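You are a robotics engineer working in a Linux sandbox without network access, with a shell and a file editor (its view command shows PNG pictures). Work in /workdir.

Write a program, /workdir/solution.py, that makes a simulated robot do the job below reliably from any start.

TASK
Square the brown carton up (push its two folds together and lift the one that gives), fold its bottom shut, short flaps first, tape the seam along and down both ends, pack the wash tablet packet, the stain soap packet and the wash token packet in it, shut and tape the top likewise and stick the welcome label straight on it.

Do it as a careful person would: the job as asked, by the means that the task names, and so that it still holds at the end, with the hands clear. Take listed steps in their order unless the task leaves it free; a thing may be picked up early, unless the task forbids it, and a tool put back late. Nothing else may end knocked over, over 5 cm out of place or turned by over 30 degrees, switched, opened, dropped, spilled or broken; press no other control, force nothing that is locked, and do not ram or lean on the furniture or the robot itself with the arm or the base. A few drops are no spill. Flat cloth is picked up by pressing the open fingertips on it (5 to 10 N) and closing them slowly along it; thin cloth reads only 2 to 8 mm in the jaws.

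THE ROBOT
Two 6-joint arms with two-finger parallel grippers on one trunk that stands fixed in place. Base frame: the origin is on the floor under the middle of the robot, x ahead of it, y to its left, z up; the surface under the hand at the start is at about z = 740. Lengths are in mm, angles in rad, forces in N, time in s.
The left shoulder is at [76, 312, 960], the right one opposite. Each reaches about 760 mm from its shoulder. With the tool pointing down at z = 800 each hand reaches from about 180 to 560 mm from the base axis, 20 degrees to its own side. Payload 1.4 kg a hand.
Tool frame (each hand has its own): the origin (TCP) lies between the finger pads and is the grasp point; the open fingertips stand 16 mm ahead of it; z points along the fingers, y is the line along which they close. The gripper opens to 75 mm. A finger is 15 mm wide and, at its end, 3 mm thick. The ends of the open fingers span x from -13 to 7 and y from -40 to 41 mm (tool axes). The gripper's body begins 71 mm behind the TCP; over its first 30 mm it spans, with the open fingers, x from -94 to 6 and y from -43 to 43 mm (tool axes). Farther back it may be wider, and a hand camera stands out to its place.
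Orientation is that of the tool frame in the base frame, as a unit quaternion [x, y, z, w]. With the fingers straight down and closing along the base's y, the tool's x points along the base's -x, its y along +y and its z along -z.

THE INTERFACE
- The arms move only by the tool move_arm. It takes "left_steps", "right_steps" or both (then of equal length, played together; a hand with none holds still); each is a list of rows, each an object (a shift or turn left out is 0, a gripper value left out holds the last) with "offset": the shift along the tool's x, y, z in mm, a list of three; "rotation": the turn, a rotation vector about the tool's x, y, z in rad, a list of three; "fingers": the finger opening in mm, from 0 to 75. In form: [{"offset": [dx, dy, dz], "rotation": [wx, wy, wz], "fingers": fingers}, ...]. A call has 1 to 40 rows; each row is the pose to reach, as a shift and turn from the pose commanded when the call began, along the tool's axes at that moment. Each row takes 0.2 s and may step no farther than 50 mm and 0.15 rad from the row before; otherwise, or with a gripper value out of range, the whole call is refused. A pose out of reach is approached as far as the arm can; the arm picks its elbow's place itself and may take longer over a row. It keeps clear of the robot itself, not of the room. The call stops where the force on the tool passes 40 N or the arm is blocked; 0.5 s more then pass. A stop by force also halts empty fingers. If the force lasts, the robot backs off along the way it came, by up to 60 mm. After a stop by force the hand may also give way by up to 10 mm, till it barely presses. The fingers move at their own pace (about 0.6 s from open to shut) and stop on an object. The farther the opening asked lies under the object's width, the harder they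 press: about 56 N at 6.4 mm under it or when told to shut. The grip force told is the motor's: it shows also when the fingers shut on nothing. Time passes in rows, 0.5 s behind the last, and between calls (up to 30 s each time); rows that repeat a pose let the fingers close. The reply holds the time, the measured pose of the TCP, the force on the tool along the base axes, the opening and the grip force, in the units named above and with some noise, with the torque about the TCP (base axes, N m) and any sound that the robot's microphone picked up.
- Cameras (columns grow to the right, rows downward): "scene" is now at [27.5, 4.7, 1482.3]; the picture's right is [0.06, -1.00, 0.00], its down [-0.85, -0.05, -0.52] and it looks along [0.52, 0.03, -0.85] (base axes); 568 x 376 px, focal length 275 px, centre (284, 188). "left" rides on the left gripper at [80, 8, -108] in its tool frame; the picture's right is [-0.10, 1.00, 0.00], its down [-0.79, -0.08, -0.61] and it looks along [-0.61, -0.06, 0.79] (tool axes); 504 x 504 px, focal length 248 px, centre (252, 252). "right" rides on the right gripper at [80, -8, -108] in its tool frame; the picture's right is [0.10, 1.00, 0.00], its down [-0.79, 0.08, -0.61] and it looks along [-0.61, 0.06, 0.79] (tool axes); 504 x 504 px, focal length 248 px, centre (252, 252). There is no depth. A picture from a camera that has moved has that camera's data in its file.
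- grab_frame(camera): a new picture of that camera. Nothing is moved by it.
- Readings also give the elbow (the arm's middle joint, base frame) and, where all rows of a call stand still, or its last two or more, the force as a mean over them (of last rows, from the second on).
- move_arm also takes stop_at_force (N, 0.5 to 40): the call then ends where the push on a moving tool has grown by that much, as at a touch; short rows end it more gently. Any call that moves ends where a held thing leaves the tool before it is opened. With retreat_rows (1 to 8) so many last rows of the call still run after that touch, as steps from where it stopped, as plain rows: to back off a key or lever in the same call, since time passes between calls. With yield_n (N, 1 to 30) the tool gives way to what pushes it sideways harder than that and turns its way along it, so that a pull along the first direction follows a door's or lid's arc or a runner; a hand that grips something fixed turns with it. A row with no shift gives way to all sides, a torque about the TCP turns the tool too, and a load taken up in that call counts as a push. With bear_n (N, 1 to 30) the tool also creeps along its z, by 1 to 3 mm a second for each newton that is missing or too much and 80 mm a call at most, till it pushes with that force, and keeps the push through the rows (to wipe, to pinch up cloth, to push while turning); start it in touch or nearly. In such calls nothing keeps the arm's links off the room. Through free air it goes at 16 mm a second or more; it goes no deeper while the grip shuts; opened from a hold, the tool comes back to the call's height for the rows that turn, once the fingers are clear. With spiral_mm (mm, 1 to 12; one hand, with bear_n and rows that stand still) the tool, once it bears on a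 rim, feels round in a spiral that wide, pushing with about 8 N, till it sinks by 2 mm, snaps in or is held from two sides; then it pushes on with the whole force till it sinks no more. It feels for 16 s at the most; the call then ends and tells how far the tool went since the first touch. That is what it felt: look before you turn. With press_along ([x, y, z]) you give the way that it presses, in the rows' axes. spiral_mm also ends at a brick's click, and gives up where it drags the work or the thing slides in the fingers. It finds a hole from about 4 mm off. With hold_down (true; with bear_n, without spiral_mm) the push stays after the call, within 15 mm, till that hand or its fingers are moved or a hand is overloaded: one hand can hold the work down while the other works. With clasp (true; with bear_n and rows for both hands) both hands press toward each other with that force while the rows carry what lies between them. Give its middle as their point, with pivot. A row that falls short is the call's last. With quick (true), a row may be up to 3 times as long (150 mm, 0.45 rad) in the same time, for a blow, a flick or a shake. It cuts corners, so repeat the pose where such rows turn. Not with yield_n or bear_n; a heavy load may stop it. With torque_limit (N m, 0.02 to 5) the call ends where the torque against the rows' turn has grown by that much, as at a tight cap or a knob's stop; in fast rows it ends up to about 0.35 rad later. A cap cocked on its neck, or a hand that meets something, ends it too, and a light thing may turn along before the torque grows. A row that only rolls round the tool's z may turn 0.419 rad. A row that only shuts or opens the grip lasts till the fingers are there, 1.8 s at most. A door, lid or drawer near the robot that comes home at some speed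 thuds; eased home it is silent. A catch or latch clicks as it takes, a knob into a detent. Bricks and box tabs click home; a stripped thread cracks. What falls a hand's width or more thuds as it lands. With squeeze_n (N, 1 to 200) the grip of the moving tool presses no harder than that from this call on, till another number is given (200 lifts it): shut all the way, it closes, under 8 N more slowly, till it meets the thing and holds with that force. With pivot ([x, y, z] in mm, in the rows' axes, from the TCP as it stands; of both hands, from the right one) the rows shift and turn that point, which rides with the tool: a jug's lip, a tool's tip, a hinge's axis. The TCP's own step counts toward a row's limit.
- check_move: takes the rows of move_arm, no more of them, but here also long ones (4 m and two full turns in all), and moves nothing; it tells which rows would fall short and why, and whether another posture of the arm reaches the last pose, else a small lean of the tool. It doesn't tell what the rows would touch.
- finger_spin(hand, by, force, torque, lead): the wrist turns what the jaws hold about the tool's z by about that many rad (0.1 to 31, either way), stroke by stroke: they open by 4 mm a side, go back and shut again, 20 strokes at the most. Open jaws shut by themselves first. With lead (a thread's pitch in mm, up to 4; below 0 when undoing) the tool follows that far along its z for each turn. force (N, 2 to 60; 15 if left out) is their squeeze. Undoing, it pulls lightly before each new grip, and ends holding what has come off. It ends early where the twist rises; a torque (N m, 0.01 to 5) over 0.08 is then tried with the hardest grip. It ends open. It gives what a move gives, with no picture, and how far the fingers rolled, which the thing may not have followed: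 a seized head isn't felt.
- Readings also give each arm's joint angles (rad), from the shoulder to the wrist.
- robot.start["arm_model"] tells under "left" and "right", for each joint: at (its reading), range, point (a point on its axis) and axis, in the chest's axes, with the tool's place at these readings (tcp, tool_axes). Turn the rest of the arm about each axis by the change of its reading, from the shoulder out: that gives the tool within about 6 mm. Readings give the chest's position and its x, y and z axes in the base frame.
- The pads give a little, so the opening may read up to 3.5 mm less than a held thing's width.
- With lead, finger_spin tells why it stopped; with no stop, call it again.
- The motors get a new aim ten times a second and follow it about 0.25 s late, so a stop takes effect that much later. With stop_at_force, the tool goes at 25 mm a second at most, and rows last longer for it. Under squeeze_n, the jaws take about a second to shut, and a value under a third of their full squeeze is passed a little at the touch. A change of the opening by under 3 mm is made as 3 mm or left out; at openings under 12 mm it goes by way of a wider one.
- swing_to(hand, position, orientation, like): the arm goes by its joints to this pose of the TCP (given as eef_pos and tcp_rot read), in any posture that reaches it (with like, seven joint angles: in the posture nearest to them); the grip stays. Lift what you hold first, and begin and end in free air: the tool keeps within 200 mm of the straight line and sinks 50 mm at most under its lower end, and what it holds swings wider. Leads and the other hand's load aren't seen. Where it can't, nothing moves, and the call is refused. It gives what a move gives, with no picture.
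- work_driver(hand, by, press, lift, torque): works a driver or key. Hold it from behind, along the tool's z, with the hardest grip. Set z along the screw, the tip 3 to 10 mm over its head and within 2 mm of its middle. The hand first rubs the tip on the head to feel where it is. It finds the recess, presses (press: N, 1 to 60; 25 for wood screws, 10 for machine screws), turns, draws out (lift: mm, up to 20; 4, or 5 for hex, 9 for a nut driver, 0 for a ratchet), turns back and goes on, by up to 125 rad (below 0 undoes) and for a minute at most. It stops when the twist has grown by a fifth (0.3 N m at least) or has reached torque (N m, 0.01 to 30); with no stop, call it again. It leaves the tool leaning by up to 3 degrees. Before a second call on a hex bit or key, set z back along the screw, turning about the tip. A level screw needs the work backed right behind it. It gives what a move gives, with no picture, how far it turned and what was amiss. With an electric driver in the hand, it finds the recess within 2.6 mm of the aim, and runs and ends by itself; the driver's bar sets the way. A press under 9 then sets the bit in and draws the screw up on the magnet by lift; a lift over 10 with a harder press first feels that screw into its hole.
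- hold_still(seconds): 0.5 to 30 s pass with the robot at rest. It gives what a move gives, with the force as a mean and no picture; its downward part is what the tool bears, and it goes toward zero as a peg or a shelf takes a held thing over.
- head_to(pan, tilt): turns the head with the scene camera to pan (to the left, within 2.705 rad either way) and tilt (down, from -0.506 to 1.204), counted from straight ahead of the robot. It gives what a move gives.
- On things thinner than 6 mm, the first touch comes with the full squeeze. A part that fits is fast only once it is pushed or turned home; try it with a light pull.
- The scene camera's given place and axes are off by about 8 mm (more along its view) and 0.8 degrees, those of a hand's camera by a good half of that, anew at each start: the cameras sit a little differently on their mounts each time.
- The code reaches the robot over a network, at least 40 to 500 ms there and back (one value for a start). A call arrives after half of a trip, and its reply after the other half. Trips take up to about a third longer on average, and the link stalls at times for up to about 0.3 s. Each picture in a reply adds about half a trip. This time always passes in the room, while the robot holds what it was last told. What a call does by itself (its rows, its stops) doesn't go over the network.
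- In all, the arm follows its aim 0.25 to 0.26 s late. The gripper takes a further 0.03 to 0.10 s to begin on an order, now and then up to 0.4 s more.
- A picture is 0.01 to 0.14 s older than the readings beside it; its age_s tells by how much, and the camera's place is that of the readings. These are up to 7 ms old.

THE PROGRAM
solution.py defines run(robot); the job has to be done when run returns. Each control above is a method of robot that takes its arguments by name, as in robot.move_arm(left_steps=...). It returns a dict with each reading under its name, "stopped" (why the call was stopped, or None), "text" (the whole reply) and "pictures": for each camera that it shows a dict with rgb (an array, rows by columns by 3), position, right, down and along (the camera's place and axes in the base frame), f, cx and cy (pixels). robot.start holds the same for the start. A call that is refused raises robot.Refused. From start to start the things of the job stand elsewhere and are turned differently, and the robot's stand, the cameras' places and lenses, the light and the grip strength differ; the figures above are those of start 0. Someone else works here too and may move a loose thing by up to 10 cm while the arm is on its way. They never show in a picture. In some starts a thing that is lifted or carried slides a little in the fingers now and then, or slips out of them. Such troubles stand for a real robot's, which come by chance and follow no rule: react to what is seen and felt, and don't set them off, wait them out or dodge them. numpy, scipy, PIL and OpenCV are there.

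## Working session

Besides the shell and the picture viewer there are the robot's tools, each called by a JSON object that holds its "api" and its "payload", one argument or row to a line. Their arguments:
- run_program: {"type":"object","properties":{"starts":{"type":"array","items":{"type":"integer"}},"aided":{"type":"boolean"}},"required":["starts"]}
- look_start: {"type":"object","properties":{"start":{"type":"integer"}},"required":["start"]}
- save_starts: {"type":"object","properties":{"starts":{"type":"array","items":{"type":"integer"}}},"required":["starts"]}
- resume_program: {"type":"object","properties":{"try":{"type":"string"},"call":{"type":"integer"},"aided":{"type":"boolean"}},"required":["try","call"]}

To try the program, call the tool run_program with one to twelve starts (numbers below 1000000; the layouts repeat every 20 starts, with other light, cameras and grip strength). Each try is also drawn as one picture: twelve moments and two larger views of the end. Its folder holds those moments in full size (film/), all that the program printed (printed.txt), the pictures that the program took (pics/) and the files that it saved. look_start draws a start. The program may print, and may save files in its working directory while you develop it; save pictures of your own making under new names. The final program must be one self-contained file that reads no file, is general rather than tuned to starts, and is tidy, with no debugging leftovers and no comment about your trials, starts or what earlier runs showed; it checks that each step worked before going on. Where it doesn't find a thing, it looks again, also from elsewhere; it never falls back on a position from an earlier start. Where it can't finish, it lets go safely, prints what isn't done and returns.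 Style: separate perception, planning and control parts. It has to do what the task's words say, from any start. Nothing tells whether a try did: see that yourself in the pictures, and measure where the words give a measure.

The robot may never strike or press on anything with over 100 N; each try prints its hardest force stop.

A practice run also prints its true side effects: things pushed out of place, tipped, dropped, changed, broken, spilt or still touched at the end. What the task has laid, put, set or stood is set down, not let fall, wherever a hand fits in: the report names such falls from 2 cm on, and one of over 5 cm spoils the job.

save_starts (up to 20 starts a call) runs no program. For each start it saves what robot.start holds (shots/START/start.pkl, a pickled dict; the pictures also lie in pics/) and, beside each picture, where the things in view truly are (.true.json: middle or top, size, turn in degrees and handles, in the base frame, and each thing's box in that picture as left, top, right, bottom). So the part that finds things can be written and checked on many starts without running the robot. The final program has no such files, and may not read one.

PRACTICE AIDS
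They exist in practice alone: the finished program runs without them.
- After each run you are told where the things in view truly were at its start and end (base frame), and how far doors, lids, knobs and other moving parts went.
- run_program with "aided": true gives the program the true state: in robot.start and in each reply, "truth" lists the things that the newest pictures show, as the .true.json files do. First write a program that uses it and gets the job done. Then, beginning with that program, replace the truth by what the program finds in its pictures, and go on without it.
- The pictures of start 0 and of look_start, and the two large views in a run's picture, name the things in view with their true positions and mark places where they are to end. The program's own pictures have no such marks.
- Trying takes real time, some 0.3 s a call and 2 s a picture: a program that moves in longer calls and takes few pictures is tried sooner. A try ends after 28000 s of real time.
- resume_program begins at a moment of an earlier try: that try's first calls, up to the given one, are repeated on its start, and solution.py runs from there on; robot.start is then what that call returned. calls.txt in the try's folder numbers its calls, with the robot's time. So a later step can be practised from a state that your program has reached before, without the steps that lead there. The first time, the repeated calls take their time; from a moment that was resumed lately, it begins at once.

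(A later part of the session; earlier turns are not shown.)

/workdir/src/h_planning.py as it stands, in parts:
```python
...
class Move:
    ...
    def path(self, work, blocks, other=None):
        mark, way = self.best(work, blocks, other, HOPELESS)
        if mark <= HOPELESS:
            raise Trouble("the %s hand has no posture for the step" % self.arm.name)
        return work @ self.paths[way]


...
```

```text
truly, at the start (base frame, mm): brown carton middle [287.0, 55.0, 742.0], turned -76.0 degrees; wash tablet packet middle [471.0, 342.0, 758.0], turned 126.0 degrees; brown carton inside top [244.0, 44.0, 818.0], turned -76.0 degrees; stain soap packet middle [250.0, 331.0, 755.0], turned -26.0 degrees; wash token packet middle [440.0, 140.0, 755.0], turned 70.0 degrees; welcome label middle [464.0, -340.0, 815.0], turned -85.0 degrees; brown carton back wall middle [324.0, -90.0, 751.0], turned to 178.0 degrees (shut 90.0, open 0.0); brown carton back bottom flap middle [238.0, -112.0, 751.0], turned to 0.0 degrees (shut 90.0, open 0.0); brown carton front bottom flap middle [201.0, 33.0, 742.0], turned to 0.0 degrees (shut 90.0, open 0.0); brown carton back top flap middle [410.0, -68.0, 751.0], turned to 0.0 degrees (shut 90.0, open 0.0); brown carton left bottom flap middle [196.0, 68.0, 748.0], turned to 0.0 degrees (shut 90.0, open 0.0); brown carton left wall middle [278.0, 89.0, 748.0], turned to 2.0 degrees (shut 90.0, open 0.0); brown carton front top flap middle [373.0, 77.0, 742.0], turned to 0.0 degrees (shut 90.0, open 0.0); brown carton left top flap middle [360.0, 110.0, 748.0], turned to 0.0 degrees (shut 90.0, open 0.0); label feeder middle [490.0, -338.0, 777.0], turned -85.0 degrees; leaflet middle [664.0, 40.0, 873.0], turned -94.0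 degrees
truly, at the end (base frame, mm): brown carton middle [345.0, 126.0, 792.0], turned 28.0 degrees; welcome label middle [399.0, 26.0, 845.0], turned -62.0 degrees; label feeder middle [490.0, -338.0, 777.0], turned -85.0 degrees; red tape gun middle [433.0, -521.0, 769.0], turned -7.0 degrees; brown carton front top flap middle [363.0, 93.0, 843.0], turned to 90.3 degrees (shut 90.0, open 0.0); brown carton right top flap middle [450.0, 94.0, 839.0], turned to 90.8 degrees (shut 90.0, open 0.0)
truly, parts that move: brown carton back wall turns from 90 (shut) to 0 (open) degrees: 178 at the start, 45 to 178 on the way, 92.6 at the end; brown carton back bottom flap turns from 90 (shut) to 0 (open) degrees: 0 at the start, -2.1 to 90.5 on the way, 90 at the end; brown carton front bottom flap turns from 90 (shut) to 0 (open) degrees: 0 at the start, 0 to 90.5 on the way, 90.1 at the end; brown carton back top flap turns from 90 (shut) to 0 (open) degrees: 0 at the start, -2.3 to 90.3 on the way, 90.2 at the end; brown carton left bottom flap turns from 90 (shut) to 0 (open) degrees: 0 at the start, -0.4 to 165.1 on the way, 89.9 at the end; brown carton left wall turns from 90 (shut) to 0 (open) degrees: 2 at the start, 2 to 135 on the way, 87.4 at the end; brown carton front top flap turns from 90 (shut) to 0 (open) degrees: 0 at the start, -2.6 to 90.4 on the way, 90.3 at the end; brown carton left top flap turns from 90 (shut) to 0 (open) degrees: 0 at the start, 0 to 166.2 on the way, 93.6 at the end
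Done.

start 122: the program ran to its end; ended at 999 s after 573 calls; force stops 1, the hardest at 40 N; side effects: none; picture: runs/123_start122/film.png
truly, at the start (base frame, mm): brown carton middle [334.0, 103.0, 742.0], turned -88.0 degrees; wash tablet packet middle [406.0, 318.0, 758.0], turned 73.0 degrees; brown carton inside top [289.0, 102.0, 818.0], turned -88.0 degrees; stain soap packet middle [351.0, 425.0, 755.0], turned -156.0 degrees; wash token packet middle [246.0, 266.0, 755.0], turned -65.0 degrees; welcome label middle [516.0, -228.0, 815.0], turned -92.0 degrees; brown carton back bottom flap middle [249.0, -49.0, 751.0], turned to 0.0 degrees (shut 90.0, open 0.0); brown carton back wall middle [338.0, -47.0, 751.0], turned to 178.0 degrees (shut 90.0, open 0.0); brown carton left wall middle [333.0, 138.0, 748.0], turned to 2.0 degrees (shut 90.0, open 0.0); brown carton left bottom flap middle [248.0, 136.0, 748.0], turned to 0.0 degrees (shut 90.0, open 0.0); brown carton front bottom flap middle [245.0, 101.0, 742.0], turned to 0.0 degrees (shut 90.0, open 0.0); brown carton left top flap middle [417.0, 141.0, 748.0], turned to 0.0 degrees (shut 90.0, open 0.0); brown carton back top flap middle [427.0, -44.0, 751.0], turned to 0.0 degrees (shut 90.0, open 0.0); brown carton front top flap middle [422.0, 106.0, 742.0], turned to 0.0 degrees (shut 90.0, open 0.0); leaflet middle [645.0, 157.0, 873.0], turned -80.0 degrees; label feeder middle [542.0, -229.0, 777.0], turned -92.0 degrees
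truly, at the end (base frame, mm): brown carton middle [376.0, -26.0, 742.0], turned -14.0 degrees; wash tablet packet middle [406.0, 318.0, 758.0], turned 73.0 degrees; stain soap packet middle [351.0, 425.0, 755.0], turned -156.0 degrees; wash token packet middle [289.0, 317.0, 755.0], turned -63.0 degrees; welcome label middle [516.0, -228.0, 815.0], turned -92.0 degrees; red tape gun middle [497.0, -405.0, 769.0], turned 57.0 degrees; label feeder middle [542.0, -229.0, 777.0], turned -92.0 degrees; brown carton back bottom flap middle [370.0, -77.0, 857.0], turned to 90.2 degrees (shut 90.0, open 0.0); brown carton right bottom flap middle [440.0, -87.0, 820.0], turned to 94.3 degrees (shut 90.0, open 0.0); brown carton back top flap middle [404.0, 58.0, 894.0], turned to 1.2 degrees (shut 90.0, open 0.0); brown carton back wall middle [382.0, -28.0, 895.0], turned to 92.6 degrees (shut 90.0, open 0.0)
truly, parts that move: brown carton back bottom flap turns from 90 (shut) to 0 (open) degrees: 0 at the start, -2.3 to 90.5 on the way, 90.2 at the end; brown carton back wall turns from 90 (shut) to 0 (open) degrees: 178 at the start, 45 to 178 on the way, 92.6 at the end; brown carton left wall turns from 90 (shut) to 0 (open) degrees: 2 at the start, 2 to 135 on the way, 87.4 at the end; brown carton left bottom flap turns from 90 (shut) to 0 (open) degrees: 0 at the start, -0.4 to 165.8 on the way, 94.5 at the end; brown carton front bottom flap turns from 90 (shut) to 0 (open) degrees: 0 at the start, -0.2 to 90.4 on the way, 90.3 at the end; brown carton left top flap turns from 90 (shut) to 0 (open) degrees: 0 at the start, 0 to 4 on the way, 1.1 at the end; brown carton back top flap turns from 90 (shut) to 0 (open) degrees: 0 at the start, -2.2 to 4.4 on the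 way, 1.2 at the end; brown carton front top flap turns from 90 (shut) to 0 (open) degrees: 0 at the start, -2.3 to 4.8 on the way, 1.2 at the end
Trouble (tape the bottom): a move ended early: stopped in row 11 (right hand): the arm was blocked; the commanded pose is now the measured one.
Trouble (tape the bottom): a move ended early: stopped in row 3 (right hand): the force on the tool passed its limit at 40 N (the readings are from after the stop); the commanded pose is now the measured one.
Trouble (tape the bottom): the carton gave way under the tape gun.
Trouble (tape the bottom): the carton gave way under the tape gun.
Trouble (tape the bottom): the carton does not stay where it is seen.
Not done: tape the bottom, turn the carton over, pack the wash tablet packet, pack the stain soap packet, pack the wash token packet, fold the top shut, tape the top, put the tape gun back, stick the label on.

start 123: the program ran to its end; ended at 1459 s after 767 calls; force stops 0; side effects: none; picture: runs/123_start123/film.png
truly, at the start (base frame, mm): brown carton middle [343.0, 122.0, 742.0], turned -92.0 degrees; wash tablet packet middle [589.0, 393.0, 758.0], turned 78.0 degrees; brown carton inside top [298.0, 124.0, 818.0], turned -92.0 degrees; stain soap packet middle [597.0, 152.0, 755.0], turned -116.0 degrees; wash token packet middle [431.0, 313.0, 755.0], turned -158.0 degrees; welcome label middle [426.0, -238.0, 815.0], turned -89.0 degrees; brown carton back bottom flap middle [249.0, -25.0, 751.0], turned to 0.0 degrees (shut 90.0, open 0.0); brown carton back wall middle [338.0, -28.0, 751.0], turned to 178.0 degrees (shut 90.0, open 0.0); brown carton back top flap middle [427.0, -30.0, 751.0], turned to 0.0 degrees (shut 90.0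, open 0.0); brown carton front bottom flap middle [254.0, 125.0, 742.0], turned to 0.0 degrees (shut 90.0, open 0.0); brown carton left bottom flap middle [259.0, 160.0, 748.0], turned to 0.0 degrees (shut 90.0, open 0.0); brown carton left wall middle [344.0, 157.0, 748.0], turned to 2.0 degrees (shut 90.0, open 0.0); brown carton front top flap middle [431.0, 119.0, 742.0], turned to 0.0 degrees (shut 90.0, open 0.0); label feeder middle [452.0, -238.0, 777.0], turned -89.0 degrees; brown carton left top flap middle [429.0, 155.0, 748.0], turned to 0.0 degrees (shut 90.0, open 0.0); red tape gun middle [397.0, -412.0, 769.0], turned -12.0 degrees
truly, at the end (base frame, mm): brown carton middle [387.0, 164.0, 792.0], turned 12.0 degrees; welcome label middle [399.0, 125.0, 845.0], turned -78.0 degrees; red tape gun middle [394.0, -411.0, 769.0], turned -12.0 degrees; brown carton front top flap middle [395.0, 127.0, 843.0], turned to 90.4 degrees (shut 90.0, open 0.0); label feeder middle [452.0, -237.0, 777.0], turned -89.0 degrees; brown carton left top flap middle [334.0, 76.0, 836.0], turned to 95.1 degrees (shut 90.0, open 0.0); brown carton back top flap middle [417.0, 52.0, 843.0], turned to 90.2 degrees (shut 90.0, open 0.0)
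truly, parts that move: brown carton back bottom flap turns from 90 (shut) to 0 (open) degrees: 0 at the start, -2.3 to 90.5 on the way, 90 at the end; brown carton back wall turns from 90 (shut) to 0 (open) degrees: 178 at the start, 45 to 178 on the way, 92.6 at the end; brown carton back top flap turns from 90 (shut) to 0 (open) degrees: 0 at the start, -2.1 to 90.4 on the way, 90.2 at the end; brown carton front bottom flap turns from 90 (shut) to 0 (open) degrees: 0 at the start, -0.7 to 90.5 on the way, 90 at the end; brown carton left bottom flap turns from 90 (shut) to 0 (open) degrees: 0 at the start, 0 to 168.7 on the way, 89.9 at the end; brown carton left wall turns from 90 (shut) to 0 (open) degrees: 2 at the start, 2 to 135 on the way, 87.4 at the end; brown carton front top flap turns from 90 (shut) to 0 (open) degrees: 0 at the start, -2.3 to 90.5 on the way, 90.4 at the end; brown carton left top flap turns from 90 (shut) to 0 (open) degrees: 0 at the start, 0 to 167 on the way, 95.1 at the end
Done.

start 124: the program ran to its end; ended at 1406 s after 791 calls; force stops 0; side effects: none; picture: runs/123_start124/film.png
truly, at the start (base frame, mm): brown carton middle [322.0, -10.0, 742.0], turned -108.0 degrees; wash tablet packet middle [298.0, 231.0, 758.0], turned -72.0 degrees; brown carton inside top [280.0, 4.0, 818.0], turned -108.0 degrees; stain soap packet middle [359.0, 350.0, 755.0], turned 21.0 degrees; wash token packet middle [541.0, 126.0, 755.0], turned -7.0 degrees; welcome label middle [517.0, -298.0, 815.0], turned -104.0 degrees; brown carton back wall middle [276.0, -153.0, 751.0], turned to 178.0 degrees (shut 90.0, open 0.0); brown carton back bottom flap middle [191.0, -125.0, 751.0], turned to 0.0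 degrees (shut 90.0, open 0.0); brown carton front bottom flap middle [238.0, 17.0, 742.0], turned to 0.0 degrees (shut 90.0, open 0.0); brown carton left wall middle [333.0, 23.0, 748.0], turned to 2.0 degrees (shut 90.0, open 0.0); brown carton left bottom flap middle [252.0, 50.0, 748.0], turned to 0.0 degrees (shut 90.0, open 0.0); brown carton back top flap middle [360.0, -180.0, 751.0], turned to 0.0 degrees (shut 90.0, open 0.0); brown carton front top flap middle [407.0, -38.0, 742.0], turned to 0.0 degrees (shut 90.0, open 0.0); brown carton left top flap middle [414.0, -3.0, 748.0], turned to 0.0 degrees (shut 90.0, open 0.0); label feeder middle [542.0, -305.0, 777.0], turned -104.0 degrees
truly, at the end (base frame, mm): brown carton middle [426.0, 166.0, 792.0], turned 11.0 degrees; welcome label middle [435.0, 127.0, 845.0], turned -79.0 degrees; red tape gun middle [346.0, -517.0, 769.0], turned 2.0 degrees; label feeder middle [542.0, -305.0, 777.0], turned -104.0 degrees; brown carton front top flap middle [433.0, 128.0, 843.0], turned to 90.4 degrees (shut 90.0, open 0.0); brown carton left top flap middle [371.0, 79.0, 835.0], turned to 95.8 degrees (shut 90.0, open 0.0)
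truly, parts that move: brown carton back wall turns from 90 (shut) to 0 (open) degrees: 178 at the start, 49.5 to 178 on the way, 92.6 at the end; brown carton back bottom flap turns from 90 (shut) to 0 (open) degrees: 0 at the start, -4.4 to 90.4 on the way, 90 at the end; brown carton front bottom flap turns from 90 (shut) to 0 (open) degrees: 0 at the start, 0 to 90.4 on the way, 90.1 at the end; brown carton left wall turns from 90 (shut) to 0 (open) degrees: 2 at the start, 2 to 130.5 on the way, 87.4 at the end; brown carton left bottom flap turns from 90 (shut) to 0 (open) degrees: 0 at the start, 0 to 165.2 on the way, 89.9 at the end; brown carton back top flap turns from 90 (shut) to 0 (open) degrees: 0 at the start, -2.4 to 90.4 on the way, 90.2 at the end; brown carton front top flap turns from 90 (shut) to 0 (open) degrees: 0 at the start, -2.1 to 90.5 on the way, 90.4 at the end; brown carton left top flap turns from 90 (shut) to 0 (open) degrees: 0 at the start, 0 to 169.4 on the way, 95.8 at the end
Trouble (pack the stain soap packet): the stain soap packet was missed.
Trouble (tape the top): the tape gun has slid in the fingers.
Done.

start 125: the program ran to its end; ended at 1709 s after 857 calls; force stops 0; side effects: none; picture: runs/123_start125/film.png
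truly, at the start (base frame, mm): brown carton middle [345.0, 70.0, 742.0], turned -90.0 degrees; wash tablet packet middle [429.0, 314.0, 758.0], turned -83.0 degrees; brown carton inside top [300.0, 70.0, 818.0], turned -90.0 degrees; stain soap packet middle [321.0, 269.0, 755.0], turned 101.0 degrees; wash token packet middle [545.0, 335.0, 755.0], turned 8.0 degrees; welcome label middle [440.0, -285.0, 815.0], turned -90.0 degrees; brown carton back bottom flap middle [256.0, -80.0, 751.0], turned to 0.0 degrees (shut 90.0, open 0.0); brown carton back wall middle [345.0, -80.0, 751.0], turned to 178.0 degrees (shut 90.0, open 0.0); brown carton front bottom flap middle [256.0, 70.0, 742.0], turned to 0.0 degrees (shut 90.0, open 0.0); brown carton left bottom flap middle [260.0, 105.0, 748.0], turned to 0.0 degrees (shut 90.0, open 0.0); brown carton left wall middle [345.0, 105.0, 748.0], turned to 2.0 degrees (shut 90.0, open 0.0); brown carton back top flap middle [434.0, -80.0, 751.0], turned to 0.0 degrees (shut 90.0, open 0.0); brown carton front top flap middle [434.0, 70.0, 742.0], turned to 0.0 degrees (shut 90.0, open 0.0); brown carton left top flap middle [430.0, 105.0, 748.0], turned to 0.0 degrees (shut 90.0, open 0.0); label feeder middle [466.0, -285.0, 777.0], turned -90.0 degrees; leaflet middle [684.0, 50.0, 873.0], turned -90.0 degrees
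truly, at the end (base frame, mm): brown carton middle [383.0, 155.0, 792.0], turned 0.0 degrees; welcome label middle [393.0, 51.0, 845.0], turned -91.0 degrees; red tape gun middle [357.0, -441.0, 769.0], turned -3.0 degrees; label feeder middle [466.0, -285.0, 777.0], turned -90.0 degrees; brown carton front top flap middle [383.0, 117.0, 843.0], turned to 90.4 degrees (shut 90.0, open 0.0); brown carton left top flap middle [312.0, 81.0, 835.0], turned to 97.0 degrees (shut 90.0, open 0.0)
truly, parts that move: brown carton back bottom flap turns from 90 (shut) to 0 (open) degrees: 0 at the start, -2.3 to 90.5 on the way, 90 at the end; brown carton back wall turns from 90 (shut) to 0 (open) degrees: 178 at the start, 45 to 178 on the way, 92.6 at the end; brown carton front bottom flap turns from 90 (shut) to 0 (open) degrees: 0 at the start, -0.3 to 90.5 on the way, 90 at the end; brown carton left bottom flap turns from 90 (shut) to 0 (open) degrees: 0 at the start, -0.3 to 166.3 on the way, 89.7 at the end; brown carton left wall turns from 90 (shut) to 0 (open) degrees: 2 at the start, 2 to 135 on the way, 87.4 at the end; brown carton back top flap turns from 90 (shut) to 0 (open) degrees: 0 at the start, -2 to 90.4 on the way, 90.3 at the end; brown carton front top flap turns from 90 (shut) to 0 (open) degrees: 0 at the start, -2.3 to 90.5 on the way, 90.4 at the end; brown carton left top flap turns from 90 (shut) to 0 (open) degrees: 0 at the start, 0 to 170 on the way, 97 at the end
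Trouble (stick the label on): the label has stayed on its feeder.
Trouble (stick the label on): the fingers have caught the feeder.
Trouble (stick the label on): the fingers have caught the feeder.
Done.
```

```bash
cd /workdir/dev; ls ../runs/123_start117/pics | grep png | tail -36 | tr '\n' ' '; python3 - <<'E'
import cv2,numpy as np,glob,os
F=sorted(glob.glob('/workdir/runs/123_start117/pics/*.png'),key=lambda f:int(os.path.basename(f).split('_')[0]))[-18:]
I=[]
for f in [f for f in F if 'scene' not in f]+[F[-2]]:
    i=cv2.resize(cv2.imread(f),(340,340)); cv2.putText(i,os.path.basename(f),(5,20),0,.6,(0,255,255),2); I.append(i)
I+=[I[0]*0]*(-len(I)%5)
cv2.imwrite('/tmp/a.png',np.vstack([np.hstack(I[k:k+5]) for k in range(0,len(I),5)]))
E
```

```text
744_left.png 745_right.png 747_scene.png 748_left.png 750_scene.png 751_left.png 753_scene.png 754_left.png 757_scene.png 758_right.png 760_scene.png 761_right.png 763_scene.png 764_right.png 768_scene.png 769_left.png 770_right.png 771_scene.png 773_scene.png 774_left.png 777_scene.png 780_scene.png 781_left.png 782_right.png 784_scene.png 785_left.png 787_scene.png 788_left.png 790_scene.png 791_left.png 794_scene.png 795_right.png 797_scene.png 798_right.png 800_scene.png 801_right.png 
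```

View /tmp/a.png

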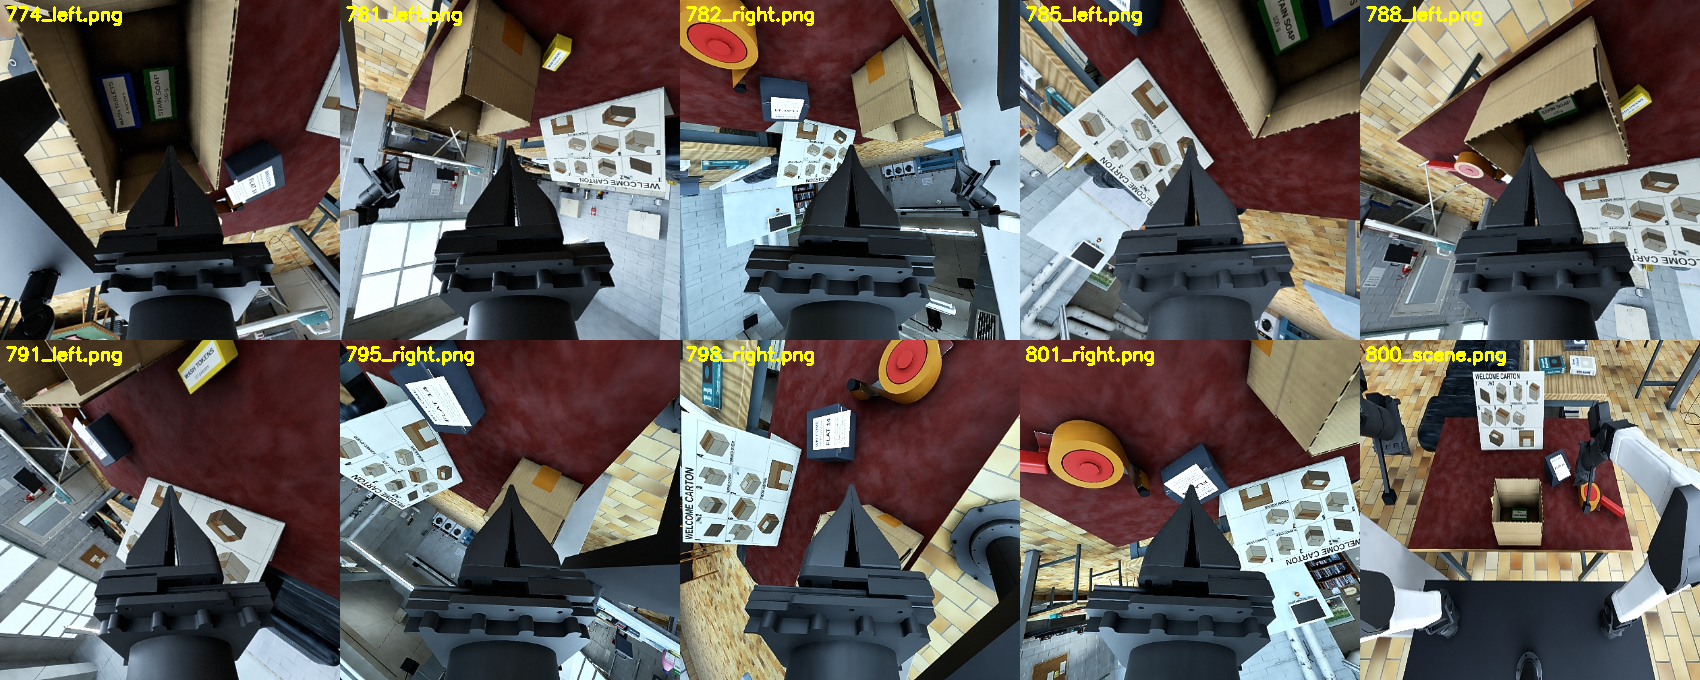

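{"api": "save_starts", "payload": {
  "starts": [117,122,125]
}}

```text
shots/117: start.pkl, pics/000_scene.true.json, pics/000_right.true.json, pics/000_left.true.json
shots/122: start.pkl, pics/000_scene.true.json, pics/000_right.true.json, pics/000_left.true.json
shots/125: start.pkl, pics/000_scene.true.json, pics/000_right.true.json, pics/000_left.true.json
```

```bash
cd /workdir; wc -l src/*.py solution.py; cat src/f_finders.py
```

```text
   147 src/a_geometry.py
   133 src/b_arm.py
   164 src/c_things.py
   189 src/d_outlines.py
    73 src/e_calibration.py
   238 src/f_finders.py
    86 src/g_checks.py
   255 src/h_planning.py
   337 src/i_moves.py
   135 src/j_stations.py
   195 src/m_control.py
    79 src/n_stroke.py
   136 src/p_eyes.py
   131 src/r_job.py
   363 src/s_carton.py
    68 src/t_packets.py
   101 src/u_tape.py
   111 src/v_label.py
    82 src/w_run.py
  3063 solution.py
  6086 total
# ======================================================================================================================
# Perception: finding the things
# ======================================================================================================================

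COLOURS = {     # least and greatest brightness, redness, yellowness and, where it matters, glow
    "table": ((1.8, 0.42, -0.2, 0), (2.9, 1.2, 0.14, 2.68)),
    "red": ((2.0, 0.42, -0.25, 2.72), (3.3, 2.5, 0.22, 4)),
    "card": ((2.2, -0.02, 0.15), (3.25, 0.25, 0.44)),
    "tape": ((2.2, 0.2, 0.47), (3.15, 0.75, 1.1)),
    "white": ((3.05, -0.14, -0.14), (4, 0.09, 0.11)),
    "blue": ((1.8, -1.3, -1.4), (3.2, -0.28, -0.42)),
    "green": ((1.8, -1.5, 0.2), (3.2, -0.42, 1.1)),
    "yellow": ((2.3, -0.12, 0.5), (3.4, 0.17, 1.8)),
    "blue in the carton": ((1.6, -1.3, -1.4), (3.2, 0, -0.25)),
    "green in the carton": ((1.6, -1.5, 0.1), (3.2, -0.3, 1.4)),
    "yellow in the carton": ((1.9, -0.1, 0.85), (3.3, 0.5, 2.2))}


def coloured(view, colours):
    return np.any([cv2.inRange(view.tones[..., :len(COLOURS[c][0])], *COLOURS[c]) for c in colours], 0) & ~view.hidden


def overexposure(views):
    """By how much a camera is brighter than a middling one, judged by the dark red table in its views."""
    tones = np.concatenate([tone_and_glow(view.rgb).reshape(-1, 4) for view in views])
    table = tones[(tones[:, 0] > 1.7) & (tones[:, 1] > 0.35) & (np.abs(tones[:, 2]) < 0.25)]
    return float(np.median(table[:, [0, 3]].mean(1))) - 2.41 if len(table) > 4000 else 0.0


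def patches(mask, bridge=1):
    """The pixels of each connected patch of a mask, largest first; gaps of some pixels are bridged."""
    labels, _ = ndimage.label(cv2.dilate(np.uint8(mask), np.ones((bridge, bridge))))
    labels *= mask
    sizes = np.bincount(labels.ravel())[1:]
    return [np.argwhere(labels == k + 1)[:, ::-1] for k in np.argsort(-sizes)[:12] if sizes[k] >= 12]


def filled(view, pixels, mask=None):
    """Mask of the convex hull of some pixels, drawn into a given mask or a new one."""
    mask = np.zeros(view.size[::-1], np.uint8) if mask is None else mask
    return cv2.fillConvexPoly(mask, cv2.convexHull(np.int32(8 * np.clip(pixels, -3000, 3000))), 1, shift=3)


def silhouette(view, blocks):
    mask = np.zeros(view.size[::-1], np.uint8)
    for block in blocks:
        if (carry(inv(view.pose), block.corners())[:, 2] > 0).all():
            filled(view, view.project(block.corners()), mask)
    return mask > 0


def open_to_view(view, blocks):
    return ~view.hidden & ~silhouette(view, list(blocks) + ROBOT_BLOCKS[:1])


def find_table(view):
    """Corners of the part of the table top that the view shows."""
    found = patches(ndimage.binary_opening(coloured(view, ["table"]), iterations=2), 3)
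    if not found or len(found[0]) < 4000:
        raise Trouble("the table is not in sight")
    pixels = np.concatenate([patch for patch in found if len(patch) > 1000])        # the things may cut it in two
    return cv2.convexHull(np.float32(view.on_level(pixels, TABLE)[:, :2]))[:, 0]


def inside(table, points):
    """How far points lie within the table's rim."""
    rim = ConvexHull(table).equations
    return -(np.asarray(points)[..., :2] @ rim[:, :2].T + rim[:, 2]).max(-1)


def overlaid(view, thing, patch, known, yaw, level):
    """Share of overlap and pose of a thing that is shifted, at one yaw, until its silhouette covers a patch best."""
    def middle(mask):
        moments = cv2.moments(np.uint8(mask))
        return np.array([moments["m10"], moments["m01"]]) / max(moments["m00"], 1)

    def drawn():
        return silhouette(view, thing.outline(pose)) & known

    centre = middle(patch)
    spot = view.on_level(centre, level)
    pose = flat_pose(*spot[:2], thing.level, yaw)
    for _ in range(2):
        mask = drawn()
        pose = shift(spot - view.on_level(middle(mask) if mask.any() else centre, level)) @ pose
    x, y, w, h = cv2.boundingRect(np.uint8(patch))
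    reach, window = 2 + max(w, h) // 6, np.s_[max(0, y - h // 2):y + h + h // 2, max(0, x - w // 2):x + w + w // 2]
    shifts = np.moveaxis(np.mgrid[-reach:reach + 1, -reach:reach + 1][::-1], 0, -1)
    common = cv2.matchTemplate(np.pad(np.float32(patch[window]), reach), np.float32(drawn()[window]), cv2.TM_CCORR)
    best = np.unravel_index(np.argmax(common - 0.5 * np.sum(shifts ** 2, -1)), common.shape)
    pose = shift(view.on_level(centre + shifts[best], level) - spot) @ pose
    mask = drawn()
    return (mask & patch).sum() / (mask | patch).sum(), pose


def rough_poses(view, thing, table, behind=()):
    """Poses at which a thing's silhouette covers a patch of its colours, each with the share of overlap; best first."""
    corners = np.concatenate([b.corners() for b in thing.parts])
    top = thing.level + corners[:, 2].max()
    space = np.array([(x, y, z) for x, y in table for z in (TABLE, top)])
    mask = coloured(view, thing.colours)
    if np.all(carry(inv(view.pose), space)[:, 2] > 0):
        mask &= filled(view, view.project(space)) > 0
    known = open_to_view(view, behind)
    scale = view.f / (view.pose[2, 3] - top + 100)
    if isinstance(thing, Packet):
        near = ndimage.distance_transform_edt(~mask) < 8 * scale + 1
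        for pixels in patches(coloured(view, ["white"])):
            if len(pixels) < 5000 * scale ** 2 and near[pixels[:, 1], pixels[:, 0]].mean() > 0.1:
                mask[pixels[:, 1], pixels[:, 0]] = True
    found = []
    bridge = 2 + int(scale * (20 if thing is GUN else 6 if isinstance(thing, Packet) else 0))
    for pixels in patches(mask & known, bridge)[:4]:
        patch = filled(view, pixels) > 0
        if len(thing.parts) > 1:
            patch[:] = False
            patch[pixels[:, 1], pixels[:, 0]] = True
        patch &= known
        tried = [overlaid(view, thing, patch, known, yaw, (thing.level + top) / 2) for yaw in np.arange(0, thing.period - 1e-3, 7.5 * DEG)]
        scores = np.array([score for score, _ in tried])
        found += [tried[k] for k in np.flatnonzero((scores >= np.roll(scores, 1)) & (scores > np.roll(scores, -1)))]
    least = 20 if isinstance(thing, Carton) else -30        # floors and furniture beyond the table may look like card
    return sorted([f for f in found if inside(table, place(f[1])) > least], key=lambda f: -f[0])


def slid(pose, x):
    """A pose shifted over the table by x[0], x[1] and turned about the vertical through it by x[2]."""
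    return moved_to(turn(EZ, x[2]) @ pose, place(pose) + [x[0], x[1], 0])


def refine(views, thing, pose, behind=()):
    """Fit a thing's outline to the views, from a pose nearby. Returns a mark up to 2, pose and change of shape."""
    cameras = [view.pose for view in views]
    x, _, share = fit_outline(views, lambda x: (thing.outline(slid(pose, x), x[3:]), cameras),
                              np.r_[8, 8, 0.12, thing.doubt], None, behind, tries=150)
    right, seen = 0, 1
    for view in views:
        blocks = thing.outline(slid(pose, x), x[3:])
        drawn = silhouette(view, blocks) & open_to_view(view, [*behind, *blocks[:thing.red_parts]])
        right, seen = right + np.sum(drawn & ~coloured(view, ["table"])), seen + drawn.sum()
    return share + right / seen, slid(pose, x), x[3:]


def sighted(view, thing, pose):
    """A thing's pose as a hand's camera sees it from close by, or None. Its height is left free to take up the hand's own error."""
    def moved(x):
        return shift(0, 0, x[3]) @ slid(pose, x)

    x, _, share = fit_outline([view], lambda x: (thing.outline(moved(x)), [view.pose]), [8, 8, 0.1, 6], tries=200)
    return moved(x) if share > 0.8 else None


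def camera_error(view, blocks):
    """The correction of a hand camera's pose that lays the outline of some blocks close by on the picture."""
    x, _, share = fit_outline([view], lambda x: (blocks, [view.pose @ twist(x)]), [6, 6, 6, 0.015, 0.015, 0.015], tries=200)
    return twist(x * (share > 0.6))


def seen_grip(views, thing, hand, grip):
    """The grip on a thing that may have slid or turned between the pads, from the scene's view and the hand's."""
    def fit(tilt):
        def slipped(x):
            return grip @ shift(x[:3]) @ turn(EY, tilt + x[3])

        def model(x):
            return thing.outline(hand @ inv(slipped(x))), [shift(x[4:]) @ views[0].pose, views[1].pose]

        x, _, share = fit_outline(views, model, [7, 1, 2, 0.1, 3, 3, 3], tries=150)
        return share - abs(tilt) / 8, slipped(x)

    mark, seen = max(map(fit, np.array([0, -6, 6, -14, 14, -23, 23, -32, 32]) * DEG), key=lambda found: found[0])
    return seen if mark > 0.58 else grip


def find(views, thing, table, behind=(), last=None):
    """Pose, change of shape and mark of a thing, sought by its colours and where it was last; None if not seen."""
    guesses = []
    if last is not None:
        spots = carry(last, thing.balls()[:, :3])
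        views = sorted(views, key=lambda view: -view.shows(spots, behind).mean().round(1))
        guesses.append(last)
    rough = rough_poses(views[0], thing, table, behind)
    for overlap, pose in rough[:4]:
        if last is not None:
            pose = pose @ turn(EZ, wrap(yaw_of(pose) - yaw_of(last), thing.period) - yaw_of(pose) + yaw_of(last))
        elif isinstance(thing, Carton) and thing.flat():
            pose = bottom_first(views[0], pose)
        elif thing is LABEL and pose[0, 1] < 0:
            pose = pose @ turn(EZ, np.pi)
        repeated = any(np.less(gap_between(pose, g), (12, 0.15)).all() for g in guesses)
        if overlap > max(0.3, rough[0][0] - 0.12) and not repeated:
            guesses.append(pose)
    fits = [refine(views, thing, pose, behind) for pose in guesses]
    if thing is GUN:        # its round roll fits at any yaw, so a new pose has to show the handle
        fits = [fit for fit, pose in zip(fits, guesses)
                if pose is last or colour_share(views, carry(fit[1], GUN.handle_top), ["red"], behind) > 0.5]

    def merit(fit):
        return fit[0] if last is None else fit[0] + 0.1 * (fit is fits[0]) - 0.2 * (gap_between(last, fit[1])[0] > 150)

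    mark, pose, change = max(fits, key=merit, default=(0, 0, 0))
    return (pose, change, mark) if mark > 1.35 else None


def bottom_first(view, flat):
    """The flat carton's pose with x toward the fold that gives; a slit lies a short wall's width from the other."""
    def slit_darkness(pose):
        points = carry(pose, [((SHORT - LONG) / 2 + dx, y, 9) for dx in range(-14, 15, 2) for y in (-110, -90, -70, 70, 90, 110)])
        tones = tone(view.sample(view.rgb, view.project(points)))[:, 0].reshape(-1, 6)
        return (np.median(tones, 0) - tones.min(0)) @ view.shows(points, ROBOT_BLOCKS).reshape(-1, 6).all(0)
    return max((flat, flat @ turn(EZ, np.pi)), key=slit_darkness)


def level_frame(scene_view, hand_views, poses):
    """Settle heights and slopes, which rays alone leave open, by the things that lie on the table.

    Returns a correction of all poses, a further one of the scene camera, and the things' poses.
    """
    things, middle = list(poses), shift(450, 0, TABLE)

    def unpack(x):
        common = middle @ twist(np.r_[0, 0, x[:3], 0]) @ inv(middle)
        return common, twist(x[3:9]), {t: slid(poses[t], d) for t, d in zip(things, x[9:].reshape(-1, 3))}

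    def model(x, count):
        common, camera, placed = unpack(x)
        cameras = [common @ v.pose for v in hand_views] + [common @ scene_view.pose @ camera]
        return [b for t in things for b in t.outline(placed[t])], cameras[:count]

    def together(y):
        return np.r_[y[:3], np.zeros(6), np.tile([y[3], y[4], 0], len(things))]

    rough, _, _ = fit_outline(hand_views, lambda y: model(together(y), len(hand_views)), [8, 0.015, 0.015, 5, 5], rounds=2, tries=100)
    spread = np.r_[8, 0.015, 0.015, 5, 5, 8, 0.01, 0.01, 0.01, np.tile([8, 8, 0.1], len(things))]
    x, _, _ = fit_outline(hand_views + [scene_view], lambda x: model(x, None), spread, together(rough), rounds=4, tries=30)
    return unpack(x)
```

```bash
cd /workdir; cat src/p_eyes.py
```

```text
class Eyes:
    """Takes the pictures that perception needs and keeps the scene up to date."""

    def __init__(self, control, carton):
        self.control, self.scene, self.carton = control, control.scene, carton
        self.views = []         # those of the latest glance
        self.grip_bias = np.eye(4)

    def survey(self):
        """Look at the table from many postures, calibrate the arms and cameras by that, and find all things."""
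        control, scene = self.control, self.scene
        self.stand_back(rest_pose, OPEN)
        control.note(control.robot.head_to(pan=0, tilt=1.05))
        overview = control.view()
        hand_views, postures = {arm: [] for arm in control.arms}, {arm: [] for arm in control.arms}
        for arm in control.arms:
            for q in survey_postures(arm, scene):
                control.travel(arm, arm.pose(q))
                hand_views[arm].append(control.view(arm))
                postures[arm].append(arm.q)
            control.travel(arm, rest_pose(arm))
        for arm, views in {None: [overview], **hand_views}.items():
            control.excess[arm] = overexposure(views)
            for view in views:
                view.excess = control.excess[arm]
        camera, errors, agreement = calibrate([overview], hand_views, postures)
        if agreement < 0.25:
            raise Trouble("the cameras' pictures do not agree with each other")
        overview.put(overview.pose @ camera)
        for arm in control.arms:
            vars(arm).update(vars(adjusted(arm, errors[arm])))
            for view, q in zip(hand_views[arm], postures[arm]):
                view.put(arm.pose(q) @ arm.camera)
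        views = hand_views[control.left] + hand_views[control.right]
        scene.table = find_table(overview)
        marks = {thing: find([overview], thing, scene.table) for thing in [self.carton] + PACKETS}
        common, camera, _ = level_frame(overview, views, {thing: found[0] for thing, found in marks.items() if found})
        for arm in control.arms:
            arm.base = common @ arm.base
        for view in views:
            view.put(common @ view.pose)
        overview.put(common @ overview.pose @ camera)
        control.scene_camera, scene.table = overview.pose, find_table(overview)
        scene.unseen = scene.sides(scene.table[:, 1].min(), scene.table[:, 1].max())
        for thing in [LEAFLET, LABEL, GUN, self.carton] + PACKETS:
            orders = ([first] + [v for v in [overview] + views if v is not first] for first in [overview] + views)
            if not any(self.update(thing, order) for order in orders):
                raise Trouble("the %s is not to be found" % thing.name)

    def stand_back(self, where, opening=None):
        """Take both hands to their places; the higher one goes first, unless the other is in its way."""
        first, second = sorted(self.control.arms, key=lambda arm: -arm.tip()[2])
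        for arm, excuses in ((first, [Trouble]), (second, []), (first, [])):
            if np.linalg.norm(place(where(arm)) - place(arm.pose())) > 40:
                with contextlib.suppress(*excuses):
                    self.control.travel(arm, where(arm), None if arm.holding else opening)

    def update(self, thing, views, within=np.inf):
        """Fit one thing to the views. False if they do not show it within some distance of where it was last."""
        scene = self.scene
        behind, last = scene.outlines([thing]), scene.poses.get(thing)
        found = find(views, thing, scene.table, behind, last)
        if found and last is not None and gap_between(last, found[0])[0] > within:
            return False
        mark = found[2] if found else 1.5
        if thing in PACKETS and mark < 1.8:
            rolled = thing.rolled()
            near = None if last is None else shift(0, 0, rolled.level - thing.level) @ last
            better = find(views, rolled, scene.table, behind, near)
            if better and better[2] > mark + 0.15:
                found = better
                vars(thing).update(vars(rolled))
        if found:
            scene.poses[thing] = found[0]
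            thing.reshape(found[1])
        return bool(found)

    def glance(self, thing, arms, within=150.0):
        """Look for a thing with the scene camera and with some hands, as they stand."""
        self.views = [self.control.view()] + [self.control.view(arm) for arm in arms]
        return self.update(thing, self.views, within)

    def view_held(self, arm, camera):
        """A view in which what a hand holds is not taken to hide itself."""
        thing, arm.holding = arm.holding, None
        view = self.control.view(camera)
        arm.holding = thing
        return view

    def note_grip(self, arm):
        """See by how much a hand's camera misplaces a thing that has just been gripped."""
        self.grip_bias = camera_error(self.view_held(arm, arm), arm.holding.outline(arm.pose() @ inv(arm.grip)))

    def gauge_grip(self, arm):
        """See how the thing in a hand sits between its pads now."""
        views = [self.view_held(arm, None), self.view_held(arm, arm)]
        views[1].put(views[1].pose @ self.grip_bias)
        arm.grip = seen_grip(views, arm.holding, arm.pose(), arm.grip)

    def tell_stance(self, judge):
        """Find the carton, and let a judge (such as `half_shut`) tell its shape and which way up it is."""
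        scene, carton = self.scene, self.carton
        self.stand_back(watch_pose)
        self.views = [self.control.view()] + [self.control.view(arm) for arm in self.control.arms]
        shape, scene.poses[carton] = judge(self.views, scene.table, scene.outlines([carton]), scene.poses[carton])
        vars(carton).update(vars(shape))

    def review(self):
        """Find anew the small things that are no longer where they were seen last. Returns them."""
        scene, view = self.scene, self.control.view()
        moved = [thing for thing in PACKETS + [GUN] if thing in scene.poses and gone(view, thing, scene.poses[thing], scene.outlines([thing]))]
        for thing in moved:
            self.locate(thing)
        return moved

    def confirm(self, thing, arms):
        """Look again at a thing that has just been handled."""
        if not self.glance(thing, arms):
            self.locate(thing)

    def locate(self, thing):
        """Get the arms out of the way and find a thing; look from other places if that fails."""
        arms = [arm for arm in self.control.arms if not arm.holding]
        for where in (watch_pose, rest_pose) if thing is self.carton else (rest_pose, watch_pose):
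            self.stand_back(where)
            if self.glance(thing, arms if where is watch_pose else [], np.inf):
                return self.scene.poses[thing]
        for arm in arms:
            for q in survey_postures(arm, self.scene, 3):
                self.control.travel(arm, arm.pose(q))
                if self.glance(thing, [arm], np.inf):
                    return self.scene.poses[thing]
            self.control.travel(arm, rest_pose(arm))
        raise Trouble("the %s is not to be found" % thing.name)
```

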